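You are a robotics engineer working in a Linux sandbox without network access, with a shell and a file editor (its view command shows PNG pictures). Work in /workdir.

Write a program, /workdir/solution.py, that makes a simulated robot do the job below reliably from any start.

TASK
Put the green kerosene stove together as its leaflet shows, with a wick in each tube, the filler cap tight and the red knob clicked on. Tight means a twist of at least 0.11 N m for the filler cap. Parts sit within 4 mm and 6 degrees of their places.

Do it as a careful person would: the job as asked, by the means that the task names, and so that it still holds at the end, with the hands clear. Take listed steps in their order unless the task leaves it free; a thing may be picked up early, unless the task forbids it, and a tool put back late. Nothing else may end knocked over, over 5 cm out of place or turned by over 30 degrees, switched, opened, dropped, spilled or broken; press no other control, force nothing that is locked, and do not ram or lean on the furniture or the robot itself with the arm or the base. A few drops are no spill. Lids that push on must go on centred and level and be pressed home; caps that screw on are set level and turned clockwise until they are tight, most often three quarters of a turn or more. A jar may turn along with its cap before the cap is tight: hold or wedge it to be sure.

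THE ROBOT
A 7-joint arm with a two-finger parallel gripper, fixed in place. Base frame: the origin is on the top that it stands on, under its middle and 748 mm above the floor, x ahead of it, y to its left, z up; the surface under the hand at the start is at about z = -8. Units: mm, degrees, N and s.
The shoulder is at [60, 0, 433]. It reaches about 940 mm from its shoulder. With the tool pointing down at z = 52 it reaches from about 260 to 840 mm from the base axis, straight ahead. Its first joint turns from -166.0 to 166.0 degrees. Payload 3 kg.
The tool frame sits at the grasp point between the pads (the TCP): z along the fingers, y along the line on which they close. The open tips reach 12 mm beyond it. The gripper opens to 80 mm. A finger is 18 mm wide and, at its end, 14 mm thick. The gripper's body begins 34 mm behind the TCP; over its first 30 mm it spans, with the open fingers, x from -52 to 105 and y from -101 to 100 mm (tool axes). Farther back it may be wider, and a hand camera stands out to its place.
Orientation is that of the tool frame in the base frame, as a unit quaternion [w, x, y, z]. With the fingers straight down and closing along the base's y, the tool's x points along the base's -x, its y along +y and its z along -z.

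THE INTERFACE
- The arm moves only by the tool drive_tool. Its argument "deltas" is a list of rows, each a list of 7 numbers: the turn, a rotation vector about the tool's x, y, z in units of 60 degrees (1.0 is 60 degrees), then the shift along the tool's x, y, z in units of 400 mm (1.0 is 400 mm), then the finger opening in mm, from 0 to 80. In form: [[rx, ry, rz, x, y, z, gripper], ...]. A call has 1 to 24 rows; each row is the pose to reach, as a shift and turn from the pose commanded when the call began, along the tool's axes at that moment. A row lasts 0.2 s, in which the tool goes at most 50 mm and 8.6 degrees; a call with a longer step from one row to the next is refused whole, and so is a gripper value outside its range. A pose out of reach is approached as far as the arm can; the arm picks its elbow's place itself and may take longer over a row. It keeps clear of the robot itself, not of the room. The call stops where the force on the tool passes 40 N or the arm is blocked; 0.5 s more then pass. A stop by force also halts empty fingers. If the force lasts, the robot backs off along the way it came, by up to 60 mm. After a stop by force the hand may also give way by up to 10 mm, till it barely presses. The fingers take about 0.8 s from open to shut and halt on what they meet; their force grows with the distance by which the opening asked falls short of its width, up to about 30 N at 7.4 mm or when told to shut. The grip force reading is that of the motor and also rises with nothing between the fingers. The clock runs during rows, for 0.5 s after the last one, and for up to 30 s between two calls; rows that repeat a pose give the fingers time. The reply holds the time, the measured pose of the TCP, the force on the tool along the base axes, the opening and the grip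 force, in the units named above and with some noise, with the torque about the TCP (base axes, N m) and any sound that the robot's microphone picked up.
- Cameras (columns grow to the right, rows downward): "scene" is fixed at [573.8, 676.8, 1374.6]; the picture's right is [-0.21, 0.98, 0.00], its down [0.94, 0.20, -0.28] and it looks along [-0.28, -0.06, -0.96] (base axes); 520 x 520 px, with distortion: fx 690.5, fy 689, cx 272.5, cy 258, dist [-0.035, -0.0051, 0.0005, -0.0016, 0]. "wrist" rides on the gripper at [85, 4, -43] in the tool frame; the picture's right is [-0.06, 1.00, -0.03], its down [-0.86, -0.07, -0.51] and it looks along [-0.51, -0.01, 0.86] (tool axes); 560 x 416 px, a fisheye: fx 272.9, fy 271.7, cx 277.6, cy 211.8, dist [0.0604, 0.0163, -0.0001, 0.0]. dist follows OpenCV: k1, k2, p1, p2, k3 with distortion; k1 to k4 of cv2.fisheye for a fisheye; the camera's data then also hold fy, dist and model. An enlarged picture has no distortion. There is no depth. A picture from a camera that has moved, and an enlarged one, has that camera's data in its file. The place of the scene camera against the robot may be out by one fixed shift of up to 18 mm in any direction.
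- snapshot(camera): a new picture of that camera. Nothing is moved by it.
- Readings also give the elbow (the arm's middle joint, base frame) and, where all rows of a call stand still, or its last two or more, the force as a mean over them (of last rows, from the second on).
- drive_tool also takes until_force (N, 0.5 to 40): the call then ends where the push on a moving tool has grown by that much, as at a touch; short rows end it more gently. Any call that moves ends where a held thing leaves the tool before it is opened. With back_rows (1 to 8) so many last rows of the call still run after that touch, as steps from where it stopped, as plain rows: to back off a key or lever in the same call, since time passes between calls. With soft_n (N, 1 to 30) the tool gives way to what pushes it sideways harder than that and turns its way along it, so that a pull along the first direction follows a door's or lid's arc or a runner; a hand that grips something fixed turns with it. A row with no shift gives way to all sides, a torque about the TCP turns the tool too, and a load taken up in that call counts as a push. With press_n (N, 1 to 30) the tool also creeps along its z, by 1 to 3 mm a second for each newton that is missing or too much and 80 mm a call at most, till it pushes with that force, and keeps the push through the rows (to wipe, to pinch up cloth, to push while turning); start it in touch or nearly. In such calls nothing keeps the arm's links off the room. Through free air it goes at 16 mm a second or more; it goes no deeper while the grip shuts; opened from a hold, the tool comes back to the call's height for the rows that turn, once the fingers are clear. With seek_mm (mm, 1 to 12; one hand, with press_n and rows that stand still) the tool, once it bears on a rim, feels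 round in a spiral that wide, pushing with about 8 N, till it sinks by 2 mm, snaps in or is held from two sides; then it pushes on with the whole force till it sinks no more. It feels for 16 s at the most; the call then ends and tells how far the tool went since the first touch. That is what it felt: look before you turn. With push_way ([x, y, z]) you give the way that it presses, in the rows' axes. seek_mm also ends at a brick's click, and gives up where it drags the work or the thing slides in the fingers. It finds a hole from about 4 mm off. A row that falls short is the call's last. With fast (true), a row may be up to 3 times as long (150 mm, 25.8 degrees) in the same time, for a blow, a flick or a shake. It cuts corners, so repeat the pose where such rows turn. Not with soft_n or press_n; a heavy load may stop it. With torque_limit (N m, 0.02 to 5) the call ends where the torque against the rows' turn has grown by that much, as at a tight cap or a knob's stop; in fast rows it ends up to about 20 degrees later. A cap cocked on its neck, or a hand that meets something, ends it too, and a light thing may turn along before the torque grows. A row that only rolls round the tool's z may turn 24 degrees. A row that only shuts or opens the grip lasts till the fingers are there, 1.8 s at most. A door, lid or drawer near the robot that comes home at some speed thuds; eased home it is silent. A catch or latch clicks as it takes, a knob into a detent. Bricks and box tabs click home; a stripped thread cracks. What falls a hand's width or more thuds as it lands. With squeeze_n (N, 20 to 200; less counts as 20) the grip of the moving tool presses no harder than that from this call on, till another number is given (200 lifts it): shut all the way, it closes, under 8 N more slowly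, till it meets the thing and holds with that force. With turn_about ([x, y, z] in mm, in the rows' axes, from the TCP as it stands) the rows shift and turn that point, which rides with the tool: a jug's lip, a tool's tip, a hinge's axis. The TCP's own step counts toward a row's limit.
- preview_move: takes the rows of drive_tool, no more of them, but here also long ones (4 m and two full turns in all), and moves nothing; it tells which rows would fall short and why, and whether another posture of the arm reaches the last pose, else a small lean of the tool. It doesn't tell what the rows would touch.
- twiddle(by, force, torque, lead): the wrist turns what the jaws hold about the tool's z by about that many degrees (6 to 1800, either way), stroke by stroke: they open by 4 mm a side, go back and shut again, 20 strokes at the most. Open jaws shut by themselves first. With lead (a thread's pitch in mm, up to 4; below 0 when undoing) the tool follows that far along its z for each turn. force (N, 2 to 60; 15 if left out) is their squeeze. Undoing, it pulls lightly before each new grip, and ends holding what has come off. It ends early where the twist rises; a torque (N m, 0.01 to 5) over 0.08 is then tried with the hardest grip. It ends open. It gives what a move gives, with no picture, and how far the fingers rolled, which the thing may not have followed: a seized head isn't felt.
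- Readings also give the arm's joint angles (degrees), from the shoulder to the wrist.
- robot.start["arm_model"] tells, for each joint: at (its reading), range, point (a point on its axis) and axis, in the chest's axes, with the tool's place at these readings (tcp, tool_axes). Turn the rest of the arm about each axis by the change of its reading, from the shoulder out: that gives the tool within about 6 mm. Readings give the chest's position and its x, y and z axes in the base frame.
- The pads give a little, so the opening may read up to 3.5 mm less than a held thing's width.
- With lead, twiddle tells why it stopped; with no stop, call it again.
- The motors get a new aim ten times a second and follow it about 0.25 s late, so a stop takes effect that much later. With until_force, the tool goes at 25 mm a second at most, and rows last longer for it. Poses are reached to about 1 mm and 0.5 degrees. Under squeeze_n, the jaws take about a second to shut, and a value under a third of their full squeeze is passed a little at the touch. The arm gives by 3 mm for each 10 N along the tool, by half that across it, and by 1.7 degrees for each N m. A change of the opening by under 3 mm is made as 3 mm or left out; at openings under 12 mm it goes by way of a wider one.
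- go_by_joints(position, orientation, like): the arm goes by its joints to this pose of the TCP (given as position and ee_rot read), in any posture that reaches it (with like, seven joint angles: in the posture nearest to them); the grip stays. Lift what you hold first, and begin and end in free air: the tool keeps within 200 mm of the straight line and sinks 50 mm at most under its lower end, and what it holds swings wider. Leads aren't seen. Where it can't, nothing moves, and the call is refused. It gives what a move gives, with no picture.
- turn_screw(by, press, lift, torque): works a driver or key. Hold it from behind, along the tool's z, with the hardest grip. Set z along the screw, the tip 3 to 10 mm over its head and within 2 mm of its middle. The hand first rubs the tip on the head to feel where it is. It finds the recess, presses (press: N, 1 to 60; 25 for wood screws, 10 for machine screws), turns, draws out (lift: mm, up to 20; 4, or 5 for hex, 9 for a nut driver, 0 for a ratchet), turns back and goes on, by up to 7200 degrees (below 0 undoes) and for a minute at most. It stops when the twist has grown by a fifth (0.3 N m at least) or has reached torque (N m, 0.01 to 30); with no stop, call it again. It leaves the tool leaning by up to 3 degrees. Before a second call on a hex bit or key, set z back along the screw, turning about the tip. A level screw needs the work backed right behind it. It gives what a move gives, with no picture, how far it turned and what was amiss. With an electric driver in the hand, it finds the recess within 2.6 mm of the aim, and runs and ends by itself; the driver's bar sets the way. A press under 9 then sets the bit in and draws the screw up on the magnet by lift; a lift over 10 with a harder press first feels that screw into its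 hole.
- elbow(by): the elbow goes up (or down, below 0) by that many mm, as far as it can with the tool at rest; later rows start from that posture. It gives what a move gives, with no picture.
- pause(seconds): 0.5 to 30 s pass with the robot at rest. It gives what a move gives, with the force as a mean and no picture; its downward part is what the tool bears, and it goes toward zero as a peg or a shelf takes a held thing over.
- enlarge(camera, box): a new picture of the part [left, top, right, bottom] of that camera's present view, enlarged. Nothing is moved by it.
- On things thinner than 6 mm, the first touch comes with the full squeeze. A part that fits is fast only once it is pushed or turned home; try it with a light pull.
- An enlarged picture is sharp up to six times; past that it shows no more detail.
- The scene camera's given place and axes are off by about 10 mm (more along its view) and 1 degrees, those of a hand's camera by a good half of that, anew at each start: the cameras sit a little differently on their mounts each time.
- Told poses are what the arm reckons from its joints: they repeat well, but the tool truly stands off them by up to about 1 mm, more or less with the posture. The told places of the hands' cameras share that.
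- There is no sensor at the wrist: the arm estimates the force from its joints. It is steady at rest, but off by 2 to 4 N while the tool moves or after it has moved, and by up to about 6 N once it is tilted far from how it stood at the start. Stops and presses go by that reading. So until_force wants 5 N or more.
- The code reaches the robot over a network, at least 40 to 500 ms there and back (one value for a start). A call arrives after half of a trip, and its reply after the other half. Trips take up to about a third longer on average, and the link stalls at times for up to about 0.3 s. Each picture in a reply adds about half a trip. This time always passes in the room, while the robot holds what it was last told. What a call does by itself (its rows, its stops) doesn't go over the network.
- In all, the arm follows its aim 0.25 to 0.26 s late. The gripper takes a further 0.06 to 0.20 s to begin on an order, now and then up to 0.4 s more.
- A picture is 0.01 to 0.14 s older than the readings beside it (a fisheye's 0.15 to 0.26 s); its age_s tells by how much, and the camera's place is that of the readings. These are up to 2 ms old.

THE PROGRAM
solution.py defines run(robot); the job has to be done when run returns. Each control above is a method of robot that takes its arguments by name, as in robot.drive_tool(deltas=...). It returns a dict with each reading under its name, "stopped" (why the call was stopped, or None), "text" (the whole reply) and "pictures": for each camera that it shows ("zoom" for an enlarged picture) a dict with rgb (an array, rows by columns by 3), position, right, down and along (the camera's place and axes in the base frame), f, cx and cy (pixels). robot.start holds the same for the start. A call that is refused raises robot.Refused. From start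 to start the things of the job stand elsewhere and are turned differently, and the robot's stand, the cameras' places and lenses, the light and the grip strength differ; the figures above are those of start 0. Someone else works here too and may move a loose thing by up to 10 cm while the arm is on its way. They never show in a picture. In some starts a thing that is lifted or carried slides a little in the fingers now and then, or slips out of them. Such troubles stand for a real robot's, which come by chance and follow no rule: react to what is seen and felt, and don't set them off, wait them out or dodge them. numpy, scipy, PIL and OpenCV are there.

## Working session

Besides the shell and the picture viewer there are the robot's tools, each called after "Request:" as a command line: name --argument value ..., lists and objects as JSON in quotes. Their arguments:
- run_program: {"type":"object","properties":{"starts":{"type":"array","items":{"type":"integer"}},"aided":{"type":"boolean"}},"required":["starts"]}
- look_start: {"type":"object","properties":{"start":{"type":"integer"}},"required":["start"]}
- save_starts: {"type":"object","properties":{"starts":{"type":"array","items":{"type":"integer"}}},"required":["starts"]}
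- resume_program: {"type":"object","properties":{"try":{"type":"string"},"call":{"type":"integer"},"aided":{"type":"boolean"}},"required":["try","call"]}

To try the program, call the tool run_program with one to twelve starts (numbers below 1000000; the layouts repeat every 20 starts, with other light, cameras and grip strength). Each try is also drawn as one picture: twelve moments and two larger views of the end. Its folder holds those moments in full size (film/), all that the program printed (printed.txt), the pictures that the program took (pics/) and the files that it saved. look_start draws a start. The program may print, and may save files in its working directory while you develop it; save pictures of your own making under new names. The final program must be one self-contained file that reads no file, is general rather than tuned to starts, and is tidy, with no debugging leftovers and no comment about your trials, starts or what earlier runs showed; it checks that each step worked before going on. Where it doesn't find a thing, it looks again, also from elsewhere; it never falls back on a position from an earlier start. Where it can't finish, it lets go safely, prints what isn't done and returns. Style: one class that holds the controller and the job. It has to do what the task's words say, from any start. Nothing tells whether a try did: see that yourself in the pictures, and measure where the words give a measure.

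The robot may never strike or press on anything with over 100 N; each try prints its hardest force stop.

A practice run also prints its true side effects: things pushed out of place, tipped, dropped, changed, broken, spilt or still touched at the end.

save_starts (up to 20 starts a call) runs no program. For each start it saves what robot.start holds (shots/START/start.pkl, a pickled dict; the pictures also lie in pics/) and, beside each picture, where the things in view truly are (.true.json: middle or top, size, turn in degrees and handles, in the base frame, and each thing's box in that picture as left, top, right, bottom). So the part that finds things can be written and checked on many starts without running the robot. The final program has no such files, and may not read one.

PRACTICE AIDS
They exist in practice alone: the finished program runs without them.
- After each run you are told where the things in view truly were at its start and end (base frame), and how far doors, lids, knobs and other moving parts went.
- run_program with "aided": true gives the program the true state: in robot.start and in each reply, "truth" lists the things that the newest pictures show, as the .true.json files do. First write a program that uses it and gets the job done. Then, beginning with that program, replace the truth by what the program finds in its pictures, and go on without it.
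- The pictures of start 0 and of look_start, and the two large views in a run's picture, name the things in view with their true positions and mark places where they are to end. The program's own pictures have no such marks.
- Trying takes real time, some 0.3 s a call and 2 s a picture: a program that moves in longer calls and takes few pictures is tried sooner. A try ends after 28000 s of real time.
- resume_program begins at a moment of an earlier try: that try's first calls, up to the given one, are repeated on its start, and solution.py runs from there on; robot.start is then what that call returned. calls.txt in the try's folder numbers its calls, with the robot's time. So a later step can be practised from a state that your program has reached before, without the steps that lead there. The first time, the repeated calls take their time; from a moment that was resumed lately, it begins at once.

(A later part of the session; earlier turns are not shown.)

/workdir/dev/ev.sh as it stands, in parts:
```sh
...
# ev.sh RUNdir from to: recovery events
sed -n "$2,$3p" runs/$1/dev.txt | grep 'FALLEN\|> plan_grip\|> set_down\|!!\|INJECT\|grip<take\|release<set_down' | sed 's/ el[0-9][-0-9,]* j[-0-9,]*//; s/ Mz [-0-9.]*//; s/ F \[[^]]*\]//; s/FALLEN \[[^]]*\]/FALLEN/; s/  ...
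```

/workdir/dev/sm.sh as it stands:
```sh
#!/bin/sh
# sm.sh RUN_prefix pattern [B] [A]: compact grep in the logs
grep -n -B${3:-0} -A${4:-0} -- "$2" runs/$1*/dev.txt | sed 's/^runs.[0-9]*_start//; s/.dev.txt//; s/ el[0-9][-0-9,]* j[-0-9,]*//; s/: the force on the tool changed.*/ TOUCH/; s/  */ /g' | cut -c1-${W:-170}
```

Request:
run_program --starts '[42,75,300,301,303,305,306,307,308,309,311,312]' --aided true

```text
start 42: the program ran to its end; ended at 1055 s after 450 calls; force stops 0; side effects: none; picture: runs/033_start42/film.png
truly, at the start (base frame, mm): stove tank middle [86.0, 523.0, 55.0], turned 135.0 degrees; stove wick middle [80.0, 747.0, 30.0], turned 105.0 degrees; stove wick middle [52.0, 716.0, 30.0], turned 22.0 degrees; stove wick middle [49.0, 776.0, 30.0], turned 102.0 degrees; stove wick middle [21.0, 745.0, 30.0], turned 65.0 degrees; stove wick middle [19.0, 805.0, 30.0], turned -147.0 degrees; stove wick middle [-10.0, 774.0, 30.0], turned -26.0 degrees; inner flame sleeve middle [-130.0, 790.0, 39.0], turned -99.0 degrees; outer flame sleeve middle [-233.0, 744.0, 47.0], turned -140.0 degrees; flame spreader middle [404.0, 331.0, 11.0], turned 177.0 degrees; heat shield middle [-129.0, 613.0, 55.0], turned -52.0 degrees; pot stand middle [196.0, 247.0, 69.0], turned 161.0 degrees; filler cap middle [242.0, 474.0, 5.0], turned -92.0 degrees; wick knob middle [365.0, 456.0, 6.0], turned -44.0 degrees; stove leaflet middle [-233.0, 445.0, 129.0], turned 135.0 degrees
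truly, at the end (base frame, mm): stove tank middle [86.0, 524.0, 55.0], turned 135.0 degrees; stove wick middle [61.0, 549.0, 108.0], turned 120.0 degrees; stove wick middle [52.0, 515.0, 108.0], turned -3.0 degrees; stove wick middle [109.0, 499.0, 108.0], turned 116.0 degrees; stove wick middle [76.0, 491.0, 108.0], turned 69.0 degrees; stove wick middle [119.0, 533.0, 108.0], turned -111.0 degrees; inner flame sleeve middle [86.0, 524.0, 124.0], turned -114.0 degrees; outer flame sleeve middle [86.0, 523.0, 119.0], turned -165.0 degrees; flame spreader middle [86.0, 523.0, 171.0], turned -138.0 degrees; heat shield middle [85.0, 523.0, 115.0], turned -87.0 degrees; pot stand middle [86.0, 523.0, 129.0], turned 135.0 degrees; filler cap middle [147.0, 584.0, 68.0], turned 159.0 degrees; stove leaflet middle [-233.0, 445.0, 129.0], turned 135.0 degrees; wick holder middle [35.0, 761.0, 10.0], turned 137.0 degrees
pot stand: it isn't where it was
The stove is put together.

start 75: the program ran to its end; ended at 1012 s after 414 calls; force stops 0; side effects: none; picture: runs/033_start75/film.png
truly, at the start (base frame, mm): stove tank middle [142.0, 481.0, 50.0], turned 122.0 degrees; stove wick middle [96.0, 753.0, 24.0], turned 82.0 degrees; stove wick middle [85.0, 712.0, 24.0], turned 8.0 degrees; stove wick middle [55.0, 764.0, 24.0], turned 123.0 degrees; stove wick middle [43.0, 723.0, 24.0], turned -45.0 degrees; stove wick middle [14.0, 776.0, 24.0], turned -41.0 degrees; stove wick middle [2.0, 735.0, 24.0], turned 154.0 degrees; inner flame sleeve middle [-119.0, 772.0, 34.0], turned 30.0 degrees; outer flame sleeve middle [-182.0, 682.0, 42.0], turned 151.0 degrees; flame spreader middle [310.0, 376.0, 5.0], turned 173.0 degrees;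 heat shield middle [-28.0, 614.0, 49.0], turned 121.0 degrees; pot stand middle [242.0, 226.0, 64.0], turned 40.0 degrees; filler cap middle [316.0, 559.0, -1.0], turned 143.0 degrees; wick knob middle [255.0, 629.0, 0.0], turned -128.0 degrees; stove leaflet middle [-164.0, 411.0, 117.0], turned 139.0 degrees; folded t-shirt middle [-445.0, 308.0, 32.0], turned -39.0 degrees
truly, at the end (base frame, mm): stove tank middle [142.0, 481.0, 50.0], turned 121.0 degrees; stove wick middle [125.0, 450.0, 104.0], turned -30.0 degrees; stove wick middle [123.0, 511.0, 104.0], turned 74.0 degrees; stove wick middle [177.0, 482.0, 104.0], turned -163.0 degrees; stove wick middle [160.0, 451.0, 104.0], turned -80.0 degrees; stove wick middle [159.0, 512.0, 104.0], turned 95.0 degrees; inner flame sleeve middle [142.0, 481.0, 120.0], turned -69.0 degrees; outer flame sleeve middle [141.0, 480.0, 115.0], turned 92.0 degrees; flame spreader middle [142.0, 482.0, 168.0], turned 103.0 degrees; heat shield middle [141.0, 480.0, 111.0], turned 46.0 degrees; pot stand middle [142.0, 481.0, 125.0], turned 121.0 degrees; filler cap middle [217.0, 527.0, 64.0], turned 168.0 degrees; stove leaflet middle [-164.0, 411.0, 117.0], turned 139.0 degrees
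The stove is put together.

start 300: the program ran to its end; ended at 1340 s after 549 calls; force stops 0; side effects: none; picture: runs/033_start300/film.png
truly, at the start (base frame, mm): stove tank middle [168.0, 498.0, 50.0], turned 137.0 degrees; stove wick middle [99.0, 714.0, 25.0], turned -81.0 degrees; stove wick middle [65.0, 688.0, 25.0], turned -174.0 degrees; stove wick middle [72.0, 748.0, 25.0], turned 160.0 degrees; stove wick middle [39.0, 721.0, 25.0], turned -180.0 degrees; stove wick middle [46.0, 781.0, 25.0], turned 47.0 degrees; stove wick middle [13.0, 755.0, 25.0], turned -90.0 degrees; inner flame sleeve middle [-211.0, 667.0, 35.0], turned -61.0 degrees; outer flame sleeve middle [-94.0, 791.0, 42.0], turned 103.0 degrees; flame spreader middle [395.0, 460.0, 6.0], turned -66.0 degrees; heat shield middle [-19.0, 605.0, 50.0], turned 131.0 degrees; pot stand middle [340.0, 301.0, 64.0], turned 131.0 degrees; filler cap middle [170.0, 672.0, 0.0], turned -160.0 degrees; wick knob middle [506.0, 362.0, 1.0], turned 172.0 degrees; plunger middle [414.0, 166.0, 58.0], turned 98.0 degrees; barrel lid middle [505.0, 227.0, 1.0], turned 124.0 degrees
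truly, at the end (base frame, mm): stove tank middle [168.0, 499.0, 50.0], turned 137.0 degrees; stove wick middle [135.0, 489.0, 104.0], turned 167.0 degrees; stove wick middle [201.0, 509.0, 104.0], turned 27.0 degrees; stove wick middle [161.0, 465.0, 104.0], turned -16.0 degrees; stove wick middle [193.0, 475.0, 104.0], turned -53.0 degrees; inner flame sleeve middle [168.0, 499.0, 119.0], turned -94.0 degrees; outer flame sleeve middle [168.0, 498.0, 115.0], turned 89.0 degrees; flame spreader middle [169.0, 499.0, 167.0], turned -49.0 degrees; heat shield middle [169.0, 498.0, 110.0], turned 59.0 degrees; pot stand middle [168.0, 498.0, 124.0], turned 138.0 degrees; filler cap middle [227.0, 562.0, 64.0], turned -131.0 degrees; wick knob middle [82.0, 518.0, 68.0], turned -112.0 degrees; stove leaflet middle [-70.0, 373.0, 120.0], turned 136.0 degrees
filler cap: it slipped out of the fingers
The stove is put together.

start 301: the program ran to its end; ended at 2379 s after 830 calls; force stops 0; side effects: none; picture: runs/033_start301/film.png
truly, at the start (base frame, mm): stove tank middle [162.0, 479.0, 57.0], turned 52.0 degrees; stove wick middle [160.0, 705.0, 32.0], turned 44.0 degrees; stove wick middle [132.0, 673.0, 32.0], turned 178.0 degrees; stove wick middle [127.0, 733.0, 32.0], turned -177.0 degrees; stove wick middle [100.0, 700.0, 32.0], turned -159.0 degrees; stove wick middle [94.0, 760.0, 32.0], turned -47.0 degrees; stove wick middle [67.0, 727.0, 32.0], turned 28.0 degrees; inner flame sleeve middle [-26.0, 807.0, 41.0], turned -126.0 degrees; outer flame sleeve middle [-118.0, 710.0, 49.0], turned -145.0 degrees; flame spreader middle [523.0, 295.0, 12.0], turned -131.0 degrees; heat shield middle [-5.0, 604.0, 56.0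], turned 144.0 degrees; pot stand middle [312.0, 249.0, 71.0], turned 177.0 degrees; filler cap middle [441.0, 368.0, 6.0], turned 82.0 degrees; wick knob middle [247.0, 648.0, 7.0], turned -161.0 degrees; stove leaflet middle [-119.0, 430.0, 126.0], turned 137.0 degrees
truly, at the end (base frame, mm): stove tank middle [162.0, 476.0, 57.0], turned 51.0 degrees; stove wick middle [128.0, 482.0, 111.0], turned 45.0 degrees; stove wick middle [141.0, 450.0, 111.0], turned 149.0 degrees; stove wick middle [175.0, 444.0, 111.0], turned 152.0 degrees; stove wick middle [150.0, 509.0, 111.0], turned -16.0 degrees; stove wick middle [197.0, 471.0, 111.0], turned -81.0 degrees; inner flame sleeve middle [163.0, 477.0, 127.0], turned 155.0 degrees; outer flame sleeve middle [162.0, 476.0, 122.0], turned -175.0 degrees; flame spreader middle [163.0, 477.0, 175.0], turned -72.0 degrees; heat shield middle [162.0, 478.0, 117.0], turned 115.0 degrees; pot stand middle [163.0, 477.0, 132.0], turned 171.0 degrees; filler cap middle [230.0, 421.0, 71.0], turned -27.0 degrees; wick knob middle [176.0, 564.0, 75.0], turned 87.0 degrees; stove leaflet middle [-119.0, 430.0, 126.0], turned 137.0 degrees
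red knob: it isn't where it was
wick: it isn't where it was
wick: it isn't where it was
inner sleeve: it isn't where it was
spreader: it isn't where it was
The stove is put together.

start 303: the program ran to its end; ended at 1219 s after 440 calls; force stops 0; side effects: none; picture: runs/033_start303/film.png
truly, at the start (base frame, mm): stove tank middle [423.0, 318.0, 48.0], turned 104.0 degrees; stove wick middle [525.0, 508.0, 24.0], turned -134.0 degrees; stove wick middle [484.0, 503.0, 24.0], turned 27.0 degrees; stove wick middle [520.0, 549.0, 24.0], turned 96.0 degrees; stove wick middle [479.0, 544.0, 24.0], turned -162.0 degrees; stove wick middle [515.0, 590.0, 24.0], turned 13.0 degrees; stove wick middle [474.0, 585.0, 24.0], turned -156.0 degrees; inner flame sleeve middle [536.0, 693.0, 33.0], turned -18.0 degrees; outer flame sleeve middle [395.0, 531.0, 40.0], turned -80.0 degrees; flame spreader middle [576.0, 49.0, 5.0], turned 64.0 degrees; heat shield middle [363.0, 662.0, 48.0], turned 96.0 degrees; pot stand middle [378.0, 46.0, 62.0], turned 177.0 degrees; filler cap middle [603.0, 311.0, -1.0], turned 71.0 degrees; wick knob middle [574.0, 146.0, 0.0], turned -151.0 degrees; plunger middle [480.0, -135.0, 50.0], turned 62.0 degrees; barrel lid middle [553.0, -124.0, 0.0], turned 124.0 degrees
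truly, at the end (base frame, mm): stove tank middle [424.0, 315.0, 48.0], turned 104.0 degrees; stove wick middle [525.0, 508.0, 24.0], turned -134.0 degrees; stove wick middle [484.0, 503.0, 24.0], turned 27.0 degrees; stove wick middle [520.0, 549.0, 24.0], turned 96.0 degrees; stove wick middle [479.0, 544.0, 24.0], turned -162.0 degrees; stove wick middle [515.0, 590.0, 24.0], turned 13.0 degrees; stove wick middle [474.0, 585.0, 24.0], turned -156.0 degrees; inner flame sleeve middle [536.0, 693.0, 33.0], turned -18.0 degrees; outer flame sleeve middle [395.0, 531.0, 40.0], turned -80.0 degrees; flame spreader middle [576.0, 49.0, 5.0], turned 64.0 degrees; heat shield middle [363.0, 662.0, 48.0], turned 96.0 degrees; pot stand middle [378.0, 46.0, 62.0], turned 177.0 degrees; filler cap middle [507.0, 336.0, 62.0], turned -136.0 degrees; wick knob middle [554.0, 165.0, 0.0], turned -77.0 degrees; plunger middle [480.0, -135.0, 50.0], turned 62.0 degrees; barrel lid middle [553.0, -124.0, 0.0], turned 124.0 degrees
red knob: it does not sit on its seat
red knob: it was not found
red knob: it did not go down into its seat
red knob: it did not go down into its seat
red knob: it did not go down into its seat
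red knob: it did not go down into its seat
Stopped: the red knob could not be put on. Not done: red knob, wick, wick, wick, wick, wick, wick, inner sleeve, spreader, outer sleeve, heat shield, pot stand

start 305: the program ran to its end; ended at 978 s after 381 calls; force stops 0; side effects: none; picture: runs/033_start305/film.png
truly, at the start (base frame, mm): stove tank middle [92.0, 468.0, 50.0], turned 154.0 degrees; stove wick middle [95.0, 676.0, 26.0], turned -81.0 degrees; stove wick middle [61.0, 656.0, 26.0], turned -17.0 degrees; stove wick middle [75.0, 711.0, 26.0], turned 3.0 degrees; stove wick middle [41.0, 690.0, 26.0], turned -139.0 degrees; stove wick middle [54.0, 745.0, 26.0], turned 178.0 degrees; stove wick middle [20.0, 724.0, 26.0], turned 11.0 degrees; inner flame sleeve middle [-20.0, 780.0, 36.0], turned -157.0 degrees; outer flame sleeve middle [-227.0, 702.0, 43.0], turned 148.0 degrees; flame spreader middle [336.0, 397.0, 8.0], turned 179.0 degrees; heat shield middle [271.0, 251.0, 50.0], turned -136.0 degrees; pot stand middle [-65.0, 612.0, 63.0], turned 133.0 degrees; filler cap middle [397.0, 459.0, 3.0], turned 103.0 degrees; wick knob middle [475.0, 383.0, 4.0], turned -121.0 degrees; stove leaflet middle [-177.0, 419.0, 121.0], turned 138.0 degrees; wick holder middle [58.0, 700.0, 7.0], turned 121.0 degrees
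truly, at the end (base frame, mm): stove tank middle [92.0, 468.0, 50.0], turned 154.0 degrees; stove wick middle [121.0, 453.0, 101.0], turned -34.0 degrees; stove wick middle [65.0, 450.0, 101.0], turned -44.0 degrees; stove wick middle [119.0, 486.0, 101.0], turned -115.0 degrees; stove wick middle [94.0, 436.0, 101.0], turned 141.0 degrees; inner flame sleeve middle [91.0, 468.0, 115.0], turned 126.0 degrees; outer flame sleeve middle [92.0, 469.0, 111.0], turned 93.0 degrees; flame spreader middle [92.0, 469.0, 160.0], turned -144.0 degrees; heat shield middle [92.0, 469.0, 107.0], turned -73.0 degrees; pot stand middle [91.0, 468.0, 120.0], turned 153.0 degrees; filler cap middle [128.0, 541.0, 63.0], turned 144.0 degrees; stove leaflet middle [-177.0, 419.0, 121.0], turned 138.0 degrees; wick holder middle [58.0, 700.0, 7.0], turned 121.0 degrees
The stove is put together.

start 306: the program ran to its end; ended at 1015 s after 398 calls; force stops 0; side effects: none; picture: runs/033_start306/film.png
truly, at the start (base frame, mm): stove tank middle [154.0, 450.0, 52.0], turned 135.0 degrees; stove wick middle [172.0, 644.0, 27.0], turned -31.0 degrees; stove wick middle [143.0, 615.0, 27.0], turned 43.0 degrees; stove wick middle [143.0, 674.0, 27.0], turned 9.0 degrees; stove wick middle [114.0, 644.0, 27.0], turned -47.0 degrees; stove wick middle [114.0, 703.0, 27.0], turned -101.0 degrees; stove wick middle [84.0, 674.0, 27.0], turned -3.0 degrees; inner flame sleeve middle [4.0, 795.0, 36.0], turned 170.0 degrees; outer flame sleeve middle [-162.0, 646.0, 44.0], turned -146.0 degrees; flame spreader middle [535.0, 341.0, 8.0], turned -60.0 degrees; heat shield middle [-7.0, 595.0, 51.0], turned 154.0 degrees; pot stand middle [355.0, 216.0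, 65.0], turned 122.0 degrees; filler cap middle [226.0, 604.0, 2.0], turned -129.0 degrees; wick knob middle [396.0, 471.0, 3.0], turned 51.0 degrees; stove leaflet middle [-137.0, 399.0, 123.0], turned 139.0 degrees; wick holder middle [128.0, 659.0, 7.0], turned 135.0 degrees
truly, at the end (base frame, mm): stove tank middle [151.0, 447.0, 52.0], turned 135.0 degrees; stove wick middle [143.0, 415.0, 104.0], turned -5.0 degrees; stove wick middle [175.0, 424.0, 104.0], turned 39.0 degrees; stove wick middle [127.0, 471.0, 104.0], turned -6.0 degrees; stove wick middle [184.0, 457.0, 104.0], turned -121.0 degrees; stove wick middle [118.0, 439.0, 104.0], turned -165.0 degrees; inner flame sleeve middle [151.0, 448.0, 119.0], turned 166.0 degrees; outer flame sleeve middle [150.0, 447.0, 115.0], turned -160.0 degrees; flame spreader middle [151.0, 447.0, 166.0], turned -10.0 degrees; heat shield middle [151.0, 447.0, 110.0], turned 85.0 degrees; pot stand middle [151.0, 448.0, 124.0], turned 136.0 degrees; filler cap middle [210.0, 508.0, 65.0], turned -55.0 degrees; wick knob middle [67.0, 469.0, 69.0], turned 107.0 degrees; stove leaflet middle [-137.0, 399.0, 123.0], turned 139.0 degrees; wick holder middle [128.0, 659.0, 7.0], turned 135.0 degrees
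The stove is put together.

start 307: the program ran to its end; ended at 1090 s after 467 calls; force stops 0; side effects: none; picture: runs/033_start307/film.png
truly, at the start (base frame, mm): stove tank middle [185.0, 501.0, 49.0], turned 127.0 degrees; stove wick middle [169.0, 717.0, 24.0], turned 52.0 degrees; stove wick middle [138.0, 687.0, 24.0], turned -175.0 degrees; stove wick middle [140.0, 748.0, 24.0], turned -146.0 degrees; stove wick middle [109.0, 718.0, 24.0], turned -24.0 degrees; stove wick middle [110.0, 778.0, 24.0], turned -19.0 degrees; stove wick middle [79.0, 749.0, 24.0], turned 53.0 degrees; inner flame sleeve middle [27.0, 811.0, 33.0], turned -162.0 degrees; outer flame sleeve middle [-96.0, 751.0, 41.0], turned 40.0 degrees; flame spreader middle [376.0, 299.0, 4.0], turned 35.0 degrees; heat shield middle [-22.0, 617.0, 49.0], turned 120.0 degrees; pot stand middle [227.0, 257.0, 63.0], turned 140.0 degrees; filler cap middle [360.0, 365.0, -2.0], turned 128.0 degrees; wick knob middle [504.0, 425.0, -1.0], turned 71.0 degrees; plunger middle [386.0, 124.0, 51.0], turned 167.0 degrees; barrel lid middle [451.0, 254.0, 0.0], turned 171.0 degrees
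truly, at the end (base frame, mm): stove tank middle [185.0, 501.0, 49.0], turned 127.0 degrees; stove wick middle [165.0, 530.0, 103.0], turned 48.0 degrees; stove wick middle [171.0, 470.0, 103.0], turned 171.0 degrees; stove wick middle [151.0, 497.0, 103.0], turned -139.0 degrees; stove wick middle [207.0, 473.0, 103.0], turned -57.0 degrees; stove wick middle [199.0, 533.0, 103.0], turned -32.0 degrees; stove wick middle [221.0, 505.0, 103.0], turned 50.0 degrees; inner flame sleeve middle [186.0, 502.0, 119.0], turned 104.0 degrees; outer flame sleeve middle [186.0, 501.0, 114.0], turned 38.0 degrees; flame spreader middle [186.0, 501.0, 167.0], turned -8.0 degrees; heat shield middle [186.0, 502.0, 109.0], turned 111.0 degrees; pot stand middle [186.0, 501.0, 124.0], turned 127.0 degrees; filler cap middle [255.0, 553.0, 63.0], turned 91.0 degrees; wick knob middle [104.0, 536.0, 67.0], turned 128.0 degrees; wick holder middle [124.0, 733.0, 3.0], turned 134.0 degrees
pot stand: it isn't where it was
The stove is put together.

start 308: the program ran to its end; ended at 894 s after 392 calls; force stops 0; side effects: none; picture: runs/033_start308/film.png
truly, at the start (base frame, mm): stove tank middle [439.0, 327.0, 49.0], turned 76.0 degrees; stove wick middle [587.0, 504.0, 24.0], turned 134.0 degrees; stove wick middle [546.0, 498.0, 24.0], turned -169.0 degrees; stove wick middle [580.0, 546.0, 24.0], turned 18.0 degrees; stove wick middle [539.0, 539.0, 24.0], turned -99.0 degrees; stove wick middle [574.0, 587.0, 24.0], turned 122.0 degrees; stove wick middle [532.0, 580.0, 24.0], turned 164.0 degrees; inner flame sleeve middle [508.0, 700.0, 34.0], turned 131.0 degrees; outer flame sleeve middle [352.0, 695.0, 41.0], turned -1.0 degrees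; flame spreader middle [585.0, -40.0, 5.0], turned 154.0 degrees; heat shield middle [370.0, 558.0, 49.0], turned 87.0 degrees; pot stand middle [380.0, 26.0, 63.0], turned -169.0 degrees; filler cap middle [613.0, 305.0, -1.0], turned 155.0 degrees; wick knob middle [523.0, 114.0, 0.0], turned 137.0 degrees; stove leaflet middle [175.0, 475.0, 118.0], turned 92.0 degrees; wick holder middle [560.0, 542.0, 4.0], turned 99.0 degrees
truly, at the end (base frame, mm): stove tank middle [439.0, 326.0, 49.0], turned 75.0 degrees; stove wick middle [415.0, 351.0, 102.0], turned 136.0 degrees; stove wick middle [406.0, 317.0, 102.0], turned 23.0 degrees; stove wick middle [430.0, 293.0, 102.0], turned -123.0 degrees; stove wick middle [464.0, 301.0, 102.0], turned 70.0 degrees; inner flame sleeve middle [440.0, 325.0, 117.0], turned 16.0 degrees; outer flame sleeve middle [439.0, 327.0, 113.0], turned -25.0 degrees; flame spreader middle [439.0, 325.0, 165.0], turned -154.0 degrees; heat shield middle [439.0, 326.0, 108.0], turned 92.0 degrees; pot stand middle [439.0, 326.0, 122.0], turned -164.0 degrees; filler cap middle [522.0, 305.0, 63.0], turned 95.0 degrees; wick knob middle [416.0, 410.0, 67.0], turned 50.0 degrees; stove leaflet middle [175.0, 475.0, 118.0], turned 92.0 degrees; wick holder middle [560.0, 542.0, 4.0], turned 99.0 degrees
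The stove is put together.

start 309: the program ran to its end; ended at 984 s after 385 calls; force stops 0; side effects: none; picture: runs/033_start309/film.png
truly, at the start (base frame, mm): stove tank middle [248.0, 479.0, 46.0], turned 150.0 degrees; stove wick middle [244.0, 711.0, 23.0], turned -91.0 degrees; stove wick middle [213.0, 688.0, 23.0], turned -2.0 degrees; stove wick middle [221.0, 742.0, 23.0], turned -149.0 degrees; stove wick middle [190.0, 719.0, 23.0], turned -68.0 degrees; stove wick middle [197.0, 773.0, 23.0], turned -77.0 degrees; stove wick middle [166.0, 749.0, 23.0], turned -145.0 degrees; inner flame sleeve middle [69.0, 773.0, 32.0], turned 159.0 degrees; outer flame sleeve middle [-76.0, 690.0, 39.0], turned 154.0 degrees; flame spreader middle [419.0, 529.0, 5.0], turned -144.0 degrees; heat shield middle [99.0, 596.0, 46.0], turned 138.0 degrees; pot stand middle [368.0, 252.0, 58.0], turned 147.0 degrees; filler cap middle [618.0, 318.0, 0.0], turned 119.0 degrees; wick knob middle [519.0, 317.0, 1.0], turned -163.0 degrees; stove leaflet middle [-12.0, 398.0, 118.0], turned 135.0 degrees; folded t-shirt middle [-357.0, 339.0, 34.0], turned -45.0 degrees
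truly, at the end (base frame, mm): stove tank middle [245.0, 478.0, 46.0], turned 149.0 degrees; stove wick middle [245.0, 446.0, 95.0], turned -43.0 degrees; stove wick middle [218.0, 462.0, 95.0], turned -140.0 degrees; stove wick middle [273.0, 461.0, 95.0], turned 141.0 degrees; stove wick middle [273.0, 493.0, 95.0], turned -156.0 degrees; inner flame sleeve middle [245.0, 477.0, 109.0], turned -172.0 degrees; outer flame sleeve middle [245.0, 478.0, 105.0], turned 121.0 degrees; flame spreader middle [246.0, 477.0, 153.0], turned -165.0 degrees; heat shield middle [244.0, 477.0, 101.0], turned 122.0 degrees; pot stand middle [246.0, 477.0, 114.0], turned 149.0 degrees; filler cap middle [286.0, 546.0, 58.0], turned -27.0 degrees; wick knob middle [165.0, 480.0, 62.0], turned 156.0 degrees; stove leaflet middle [-12.0, 398.0, 118.0], turned 135.0 degrees; wick holder middle [205.0, 730.0, 4.0], turned 127.0 degrees
The stove is put together.

start 311: the program ran to its end; ended at 1117 s after 473 calls; force stops 0; side effects: none; picture: runs/033_start311/film.png
truly, at the start (base frame, mm): stove tank middle [268.0, 467.0, 50.0], turned 144.0 degrees; stove wick middle [212.0, 673.0, 26.0], turned 98.0 degrees; stove wick middle [173.0, 672.0, 26.0], turned 8.0 degrees; stove wick middle [211.0, 713.0, 26.0], turned -173.0 degrees; stove wick middle [172.0, 712.0, 26.0], turned 19.0 degrees; stove wick middle [210.0, 753.0, 26.0], turned 101.0 degrees; stove wick middle [170.0, 752.0, 26.0], turned -99.0 degrees; inner flame sleeve middle [39.0, 798.0, 35.0], turned 5.0 degrees; outer flame sleeve middle [121.0, 555.0, 42.0], turned -145.0 degrees; flame spreader middle [310.0, 649.0, 8.0], turned 138.0 degrees; heat shield middle [-75.0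, 683.0, 49.0], turned 149.0 degrees; pot stand middle [492.0, 320.0, 63.0], turned -41.0 degrees; filler cap middle [441.0, 522.0, 2.0], turned -31.0 degrees; wick knob middle [383.0, 552.0, 3.0], turned 48.0 degrees; stove leaflet middle [-5.0, 364.0, 123.0], turned 135.0 degrees; plunger middle [418.0, 111.0, 56.0], turned 154.0 degrees
truly, at the end (base frame, mm): stove tank middle [268.0, 467.0, 50.0], turned 144.0 degrees; stove wick middle [271.0, 500.0, 100.0], turned 162.0 degrees; stove wick middle [298.0, 481.0, 100.0], turned -68.0 degrees; stove wick middle [295.0, 449.0, 100.0], turned 145.0 degrees; stove wick middle [265.0, 435.0, 100.0], turned 8.0 degrees; inner flame sleeve middle [268.0, 467.0, 115.0], turned -1.0 degrees; outer flame sleeve middle [268.0, 468.0, 111.0], turned -159.0 degrees; flame spreader middle [268.0, 467.0, 160.0], turned 52.0 degrees; heat shield middle [268.0, 468.0, 106.0], turned 83.0 degrees; pot stand middle [268.0, 468.0, 120.0], turned 24.0 degrees; filler cap middle [316.0, 533.0, 63.0], turned -120.0 degrees; wick knob middle [186.0, 476.0, 66.0], turned 11.0 degrees; stove leaflet middle [-5.0, 364.0, 123.0], turned 135.0 degrees; wick holder middle [191.0, 713.0, 7.0], turned 91.0 degrees
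filler cap: it isn't where it was
The stove is put together.

start 312: the program ran to its end; ended at 1508 s after 696 calls; force stops 0; side effects: none; picture: runs/033_start312/film.png
truly, at the start (base frame, mm): stove tank middle [405.0, 304.0, 55.0], turned 70.0 degrees; stove wick middle [496.0, 474.0, 30.0], turned 61.0 degrees; stove wick middle [455.0, 483.0, 30.0], turned -8.0 degrees; stove wick middle [505.0, 515.0, 30.0], turned -162.0 degrees; stove wick middle [464.0, 524.0, 30.0], turned 86.0 degrees; stove wick middle [514.0, 556.0, 30.0], turned 7.0 degrees; stove wick middle [474.0, 565.0, 30.0], turned 66.0 degrees; inner flame sleeve middle [501.0, 635.0, 39.0], turned 89.0 degrees; outer flame sleeve middle [334.0, 497.0, 47.0], turned 60.0 degrees; flame spreader middle [596.0, -12.0, 11.0], turned 10.0 degrees; heat shield middle [335.0, 684.0, 54.0], turned 106.0 degrees; pot stand middle [385.0, 73.0, 68.0], turned -109.0 degrees; filler cap middle [577.0, 315.0, 5.0], turned -74.0 degrees; wick knob middle [559.0, 218.0, 6.0], turned -57.0 degrees; stove leaflet middle [134.0, 446.0, 124.0], turned 92.0 degrees; wick holder middle [485.0, 520.0, 10.0], turned 77.0 degrees
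truly, at the end (base frame, mm): stove tank middle [405.0, 305.0, 55.0], turned 70.0 degrees; stove wick middle [371.0, 299.0, 108.0], turned 80.0 degrees; stove wick middle [428.0, 279.0, 108.0], turned 2.0 degrees; stove wick middle [417.0, 338.0, 108.0], turned 179.0 degrees; stove wick middle [383.0, 332.0, 108.0], turned 76.0 degrees; stove wick middle [394.0, 273.0, 108.0], turned -13.0 degrees; stove wick middle [440.0, 311.0, 108.0], turned 66.0 degrees; inner flame sleeve middle [568.0, 701.0, 39.0], turned 89.0 degrees; outer flame sleeve middle [334.0, 497.0, 47.0], turned 60.0 degrees; flame spreader middle [596.0, -12.0, 11.0], turned 10.0 degrees; heat shield middle [335.0, 684.0, 54.0], turned 106.0 degrees; pot stand middle [385.0, 73.0, 68.0], turned -109.0 degrees; filler cap middle [486.0, 276.0, 68.0], turned -62.0 degrees; wick knob middle [390.0, 390.0, 72.0], turned -67.0 degrees; wick holder middle [485.0, 520.0, 10.0], turned 77.0 degrees
inner sleeve: it isn't where it was
inner sleeve: it is out of reach
inner sleeve: it is out of reach
inner sleeve: it is out of reach
inner sleeve: it is out of reach
inner sleeve: it is out of reach
Stopped: the inner sleeve could not be put on. Not done: inner sleeve, spreader, outer sleeve, heat shield, pot stand
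```

```bash
cd /workdir; n=$(grep -n '!!' runs/033_start303/dev.txt | head -1 | cut -d: -f1); sed -n "$((n-30)),${n}p" runs/033_start303/dev.txt | sed 's/ el[0-9][-0-9,]* j[-0-9,]*//; s/ Mz [-0-9.]*//; s/  */ /g' | cut -c1-190; dev/sm.sh 033_start303 "did not go down" 9 0 | head -22
```

```text
 > plan_grip knob cost 0.0 strain 0.0 turn 19 tilt 0 slant 0
176 t477 follow<fly<take [573.1 145.7 152.8] h80 F [0.9 0.3 0.7] g 41.4 0.0
 #39 confirm<take knob 0.97 [573.7 146.3 -8.9] tilt 0.0 err [-0.3 0.3 -0.1] tilt 0 
178 t482 follow<feel<lower [573.5 146.3 50. ] h80 F [ 0.4 -1.2 1.4] g 41.4 0.1
 #40 confirm<take knob 0.90 [574. 146.1 -8.9] tilt 0.0 err [ 0. 0.1 -0.1] tilt 0 
180 t486 follow<feel<lower [574.1 146.7 10.5] h80 F [ 0.8 -0.4 1.5] g 41.4 0.0
181 t487 grip<take<pick [574.1 146.6 10.5] h80 F [ 0.7 -0.3 1.5] g 25.5 28.0
182 t489 follow<rise<take [574.2 146.1 40.3] h80 F [ 1.1 -0.2 -0.5] g 25.5 27.8
 > plan_turn cost 1.2
183 t494 follow<fly<place [362.8 380.3 137. ] h124 F [ 0.4 -1.5 1.2] g 25.5 28.5
 #41 track_load<line_up knob 0.95 [362.8 380.6 117.7] tilt 0.2 err [-0.2 0.6 -0.5] tilt 0 slide [-0.6 -0.3 0.1] [-0. 0.2 -0. ]
 #41 track_load<line_up knob 0.93 [362.7 380.9 117.5] tilt 0.2 err [-0.3 0.9 -0.7] tilt 0 slide [-1. -0.3 0.3] [0.1 0.3 0. ]
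 #41 track_tank<line_up tank 0.88 [423. 318.7 -8.9] tilt 0.0 yaw 103.7 err [-0. 0.7 0.3] tilt 0 yaw -0.3 
185 t495 follow<place [363. 380.2 137. ] h124 F [ 0.2 -1.5 1.2] g 25.5 28.3
186 t498 follow<feel<lower [363.5 380.5 92.9] h124 F [ 0.3 -0.1 1.6] g 25.5 27.8
 #42 track_load<line_up knob 0.79 [363.6 381.1 73.4] tilt 0.4 err [-0.4 1. 0.2] tilt 0 slide [-0.3 -0.1 0.1] [ 0.1 -0.2 -0. ]
 #42 track_load<line_up knob 0.79 [363.7 380.9 73.4] tilt 0.3 err [-0.3 0.9 0.2] tilt 0 slide [-0.2 -0. 0.1] [ 0. -0.1 -0. ]
 #42 track_tank<line_up tank 0.77 [422.9 318.8 -8.9] tilt 0.0 yaw 103.8 err [-0.1 0.8 0.3] tilt 0 yaw -0.2 
188 t500 follow<feel<place [364.1 380.9 85.2] h124 F [-0.2 -1.5 1.3] g 25.5 28.3 stopped in row 6: the force on the tool changed by as much a
189 t501 follow<feel<place [363.7 380.3 85. ] h124 F [ 0.3 -1.5 0.9] g 25.5 28.5 stopped in row 3: the force on the tool changed by as much a
190 t519 place [363.9 377.4 76.5] h123 F [1.1 5.1 7. ] g 25.5 28.6 the tool went since the first touch: [0.1, -3.3, -0.4]
191 t520 release<place [363.9 377.4 76.5] h123 F [1.3 0.2 1.1] g 33.7 0.1
192 t522 follow<rise<place [363.3 374.4 98.2] h124 F [ 1.2 -0.1 -0.1] g 33.7 0.1
193 t525 follow<fly<inspect [368.6 381. 198.2] h124 F [ 0.9 -1.4 1.2] g 33.7 0.1
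 #43 track_tank<locate tank 0.33 [423.5 318.2 -8.9] tilt 0.0 yaw 104.3 err [-0.5 3.2 0.3] tilt 0 yaw 0.3 
 #43 track_tank<locate tank 0.91 [424.4 315.9 -8.9] tilt 0.0 yaw -16.0 err [0.4 0.9 0.3] tilt 0 yaw 0.0 
 #43 track_tank<locate tank 0.23 [393.4 428.7 -8.9] tilt 0.0 yaw 30.1 err [-30.6 113.7 0.3] tilt 0 yaw 46.1 
 #43 track_tank<locate tank 0.24 [392.5 439.4 -8.9] tilt 0.0 yaw 14.8 err [-31.5 124.4 0.3] tilt 0 yaw 30.8 
 #43 locate knob 0.00 [507.7 336.7 56.4] tilt 0.0 err [143.7 -40.3 -1.7] tilt 0 
 #43 locate knob 0.00 [507.7 336.7 56.4] tilt 11.3 err [142.8 -38.8 -1.9] tilt 0 
!! red knob: it does not sit on its seat
456- #125 track_load<line_up knob 0.91 [507.2 337.2 73.7] tilt 0.2 err [-0.8 0.2 0.5] tilt 0 slide [-0.2 0. 0.1] [-0.1 -0.1 -0. ]
457- #125 track_load<line_up knob 0.91 [507.2 337.2 73.7] tilt 0.2 err [-0.8 0.2 0.5] tilt 0 slide [-0.2 0. 0.1] [-0.1 -0.1 -0. ]
458- #125 track_tank<line_up tank 0.71 [424.3 315.8 -8.9] tilt 0.0 yaw -16.0 err [0.3 0.8 0.3] tilt 0 yaw 0.0 
459-384 t1057 follow<settle<place [506.2 335.8 93.4] h24 F [ 1.2 -0.1 2.9] Mz -0.09 g 25.5 28.0
460-385 t1058 follow<settle<place [506.2 335.8 93.3] h24 F [ 1.2 -0.1 3. ] Mz -0.08 g 25.5 28.2
461-386 t1059 follow<settle<place [507.4 336.1 93.2] h24 F [ 0.7 -0.7 3.2] Mz -0.1 g 25.5 28.3
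462-387 t1060 follow<feel<place [507. 336.8 89.5] h24 F [ 1.3 -0.9 4. ] Mz -0.17 g 25.5 28.3 stopped in row 3 TOUCH
463-388 t1061 follow<feel<place [507. 336.8 89.5] h24 F [1.3 0. 3.7] Mz -0.19 g 25.5 28.4 stopped in row 3 TOUCH
464-389 t1078 place [508.5 334.2 87.8] h24 F [2. 4.3 7.8] Mz 0.02 g 25.3 27.9 the tool went since the first touch: [1.6, -2.7, -1.7]
465:!! red knob: it did not go down into its seat
--
475-396 t1092 follow<feel<lower [507.8 336.6 91. ] h-176 F [ 0.9 -1. 2.4] Mz -0.17 g 25.3 28.1
476- #127 track_load<line_up knob 0.96 [507.5 336.8 73.2] tilt 0.3 err [0.5 0.8 1. ] tilt 1 slide [ 0.5 0. -0.3] [ 0. 0. -0.]
477- #127 track_load<line_up knob 0.96 [507.5 336.8 73.2] tilt 0.3 err [0.5 0.8 1. ] tilt 1 slide [ 0.5 0. -0.3] [ 0. 0. -0.]
478- #127 track_tank<line_up tank 0.70 [423.9 316.4 -8.9] tilt 0.0 yaw -15.9 err [-0.1 1.4 0.3] tilt 0 yaw 0.1 
479-398 t1094 follow<settle<place [507.8 336.6 91.1] h-176 F [ 0.9 -1.2 2.4] Mz -0.17 g 25.3 27.8
480-399 t1095 follow<settle<place [507.7 337.4 90.7] h-176 F [ 0.9 -0.9 2.4] Mz -0.25 g 25.3 27.8
481-400 t1096 follow<feel<place [506.7 337.5 88. ] h-176 F [ 1.1 -1.4 3.3] Mz -0.27 g 25.3 28.0 stopped in row 3 TOUCH
482-401 t1097 follow<feel<place [506.7 337.6 88. ] h-176 F [ 1.2 -0.9 3. ] Mz -0.24 g 25.3 28.0 stopped in row 2 TOUCH
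483-402 t1114 place [503.7 337.4 87.9] h-177 F [ 1. -3.7 10. ] Mz -0.04 g 25.3 28.2 the tool went since the first touch: [-3.4, -0.3, -0.1]
484:!! red knob: it did not go down into its seat
--
```

```bash
cd /workdir; cat dev/mv.py; dev/sm.sh 033_start312 "inner" | head -14
```

```text
# mv.py RUN.. : when things that are not held moved (from the truth)
from pv import *
for run in sys.argv[1:]:
    L=load(rundir(run))['pics']; last={}
    for i,l in enumerate(L):
        st=SimpleNamespace(**pickle.loads(l['state'])) if l['state'] else None
        for t in l['pic'].get('truth') or []:
            n=t['name']; c=np.array(t['centre'])
            if n=='stove wick': continue
            held=st and st.load and NM[st.load.kind]==n
            if n in last and norm(c-last[n][0])>3.5 and not held and not last[n][2]: print(run[-7:],n,'calls %d-%d'%(last[n][1],l['call']),last[n][0],c-last[n][0],'tilt',t['tilt'])
            last[n]=(c,l['call'],held)
45: #27 find<survey inner 0.97 [499.6 635.2 -3.1] tilt 0.0 err [-1.4 0.2 0.4] tilt 0 
46: #27 find<survey inner 0.20 [508.8 631. -3.1] tilt 0.0 err [ 7.8 -4. 0.4] tilt 0 
--
394: > plan_grip inner cost 0.6 strain 0.6 turn 10 tilt 0 slant 0
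395: > plan_grip inner cost 0.6 strain 0.6 turn 10 tilt 0 slant 0
--
397: #75 confirm<take inner 0.97 [500. 634.4 -3.1] tilt 0.0 err [-1. -0.6 0.4] tilt 0 
--
399: #76 confirm<take inner 0.18 [500.2 634.3 -3.1] tilt 0.0 err [-67.8 -66.7 0.4] tilt 0 
400:!! inner sleeve: it isn't where it was
--
405: #77 locate inner 0.30 [404.7 305. 79.9] tilt 0.4 err [-163.6 -396.1 83.4] tilt 0 
406: #77 locate inner 0.43 [404. 304.6 91.6] tilt 6.5 err [-161.1 -392.6 94.8] tilt 0 
--
```

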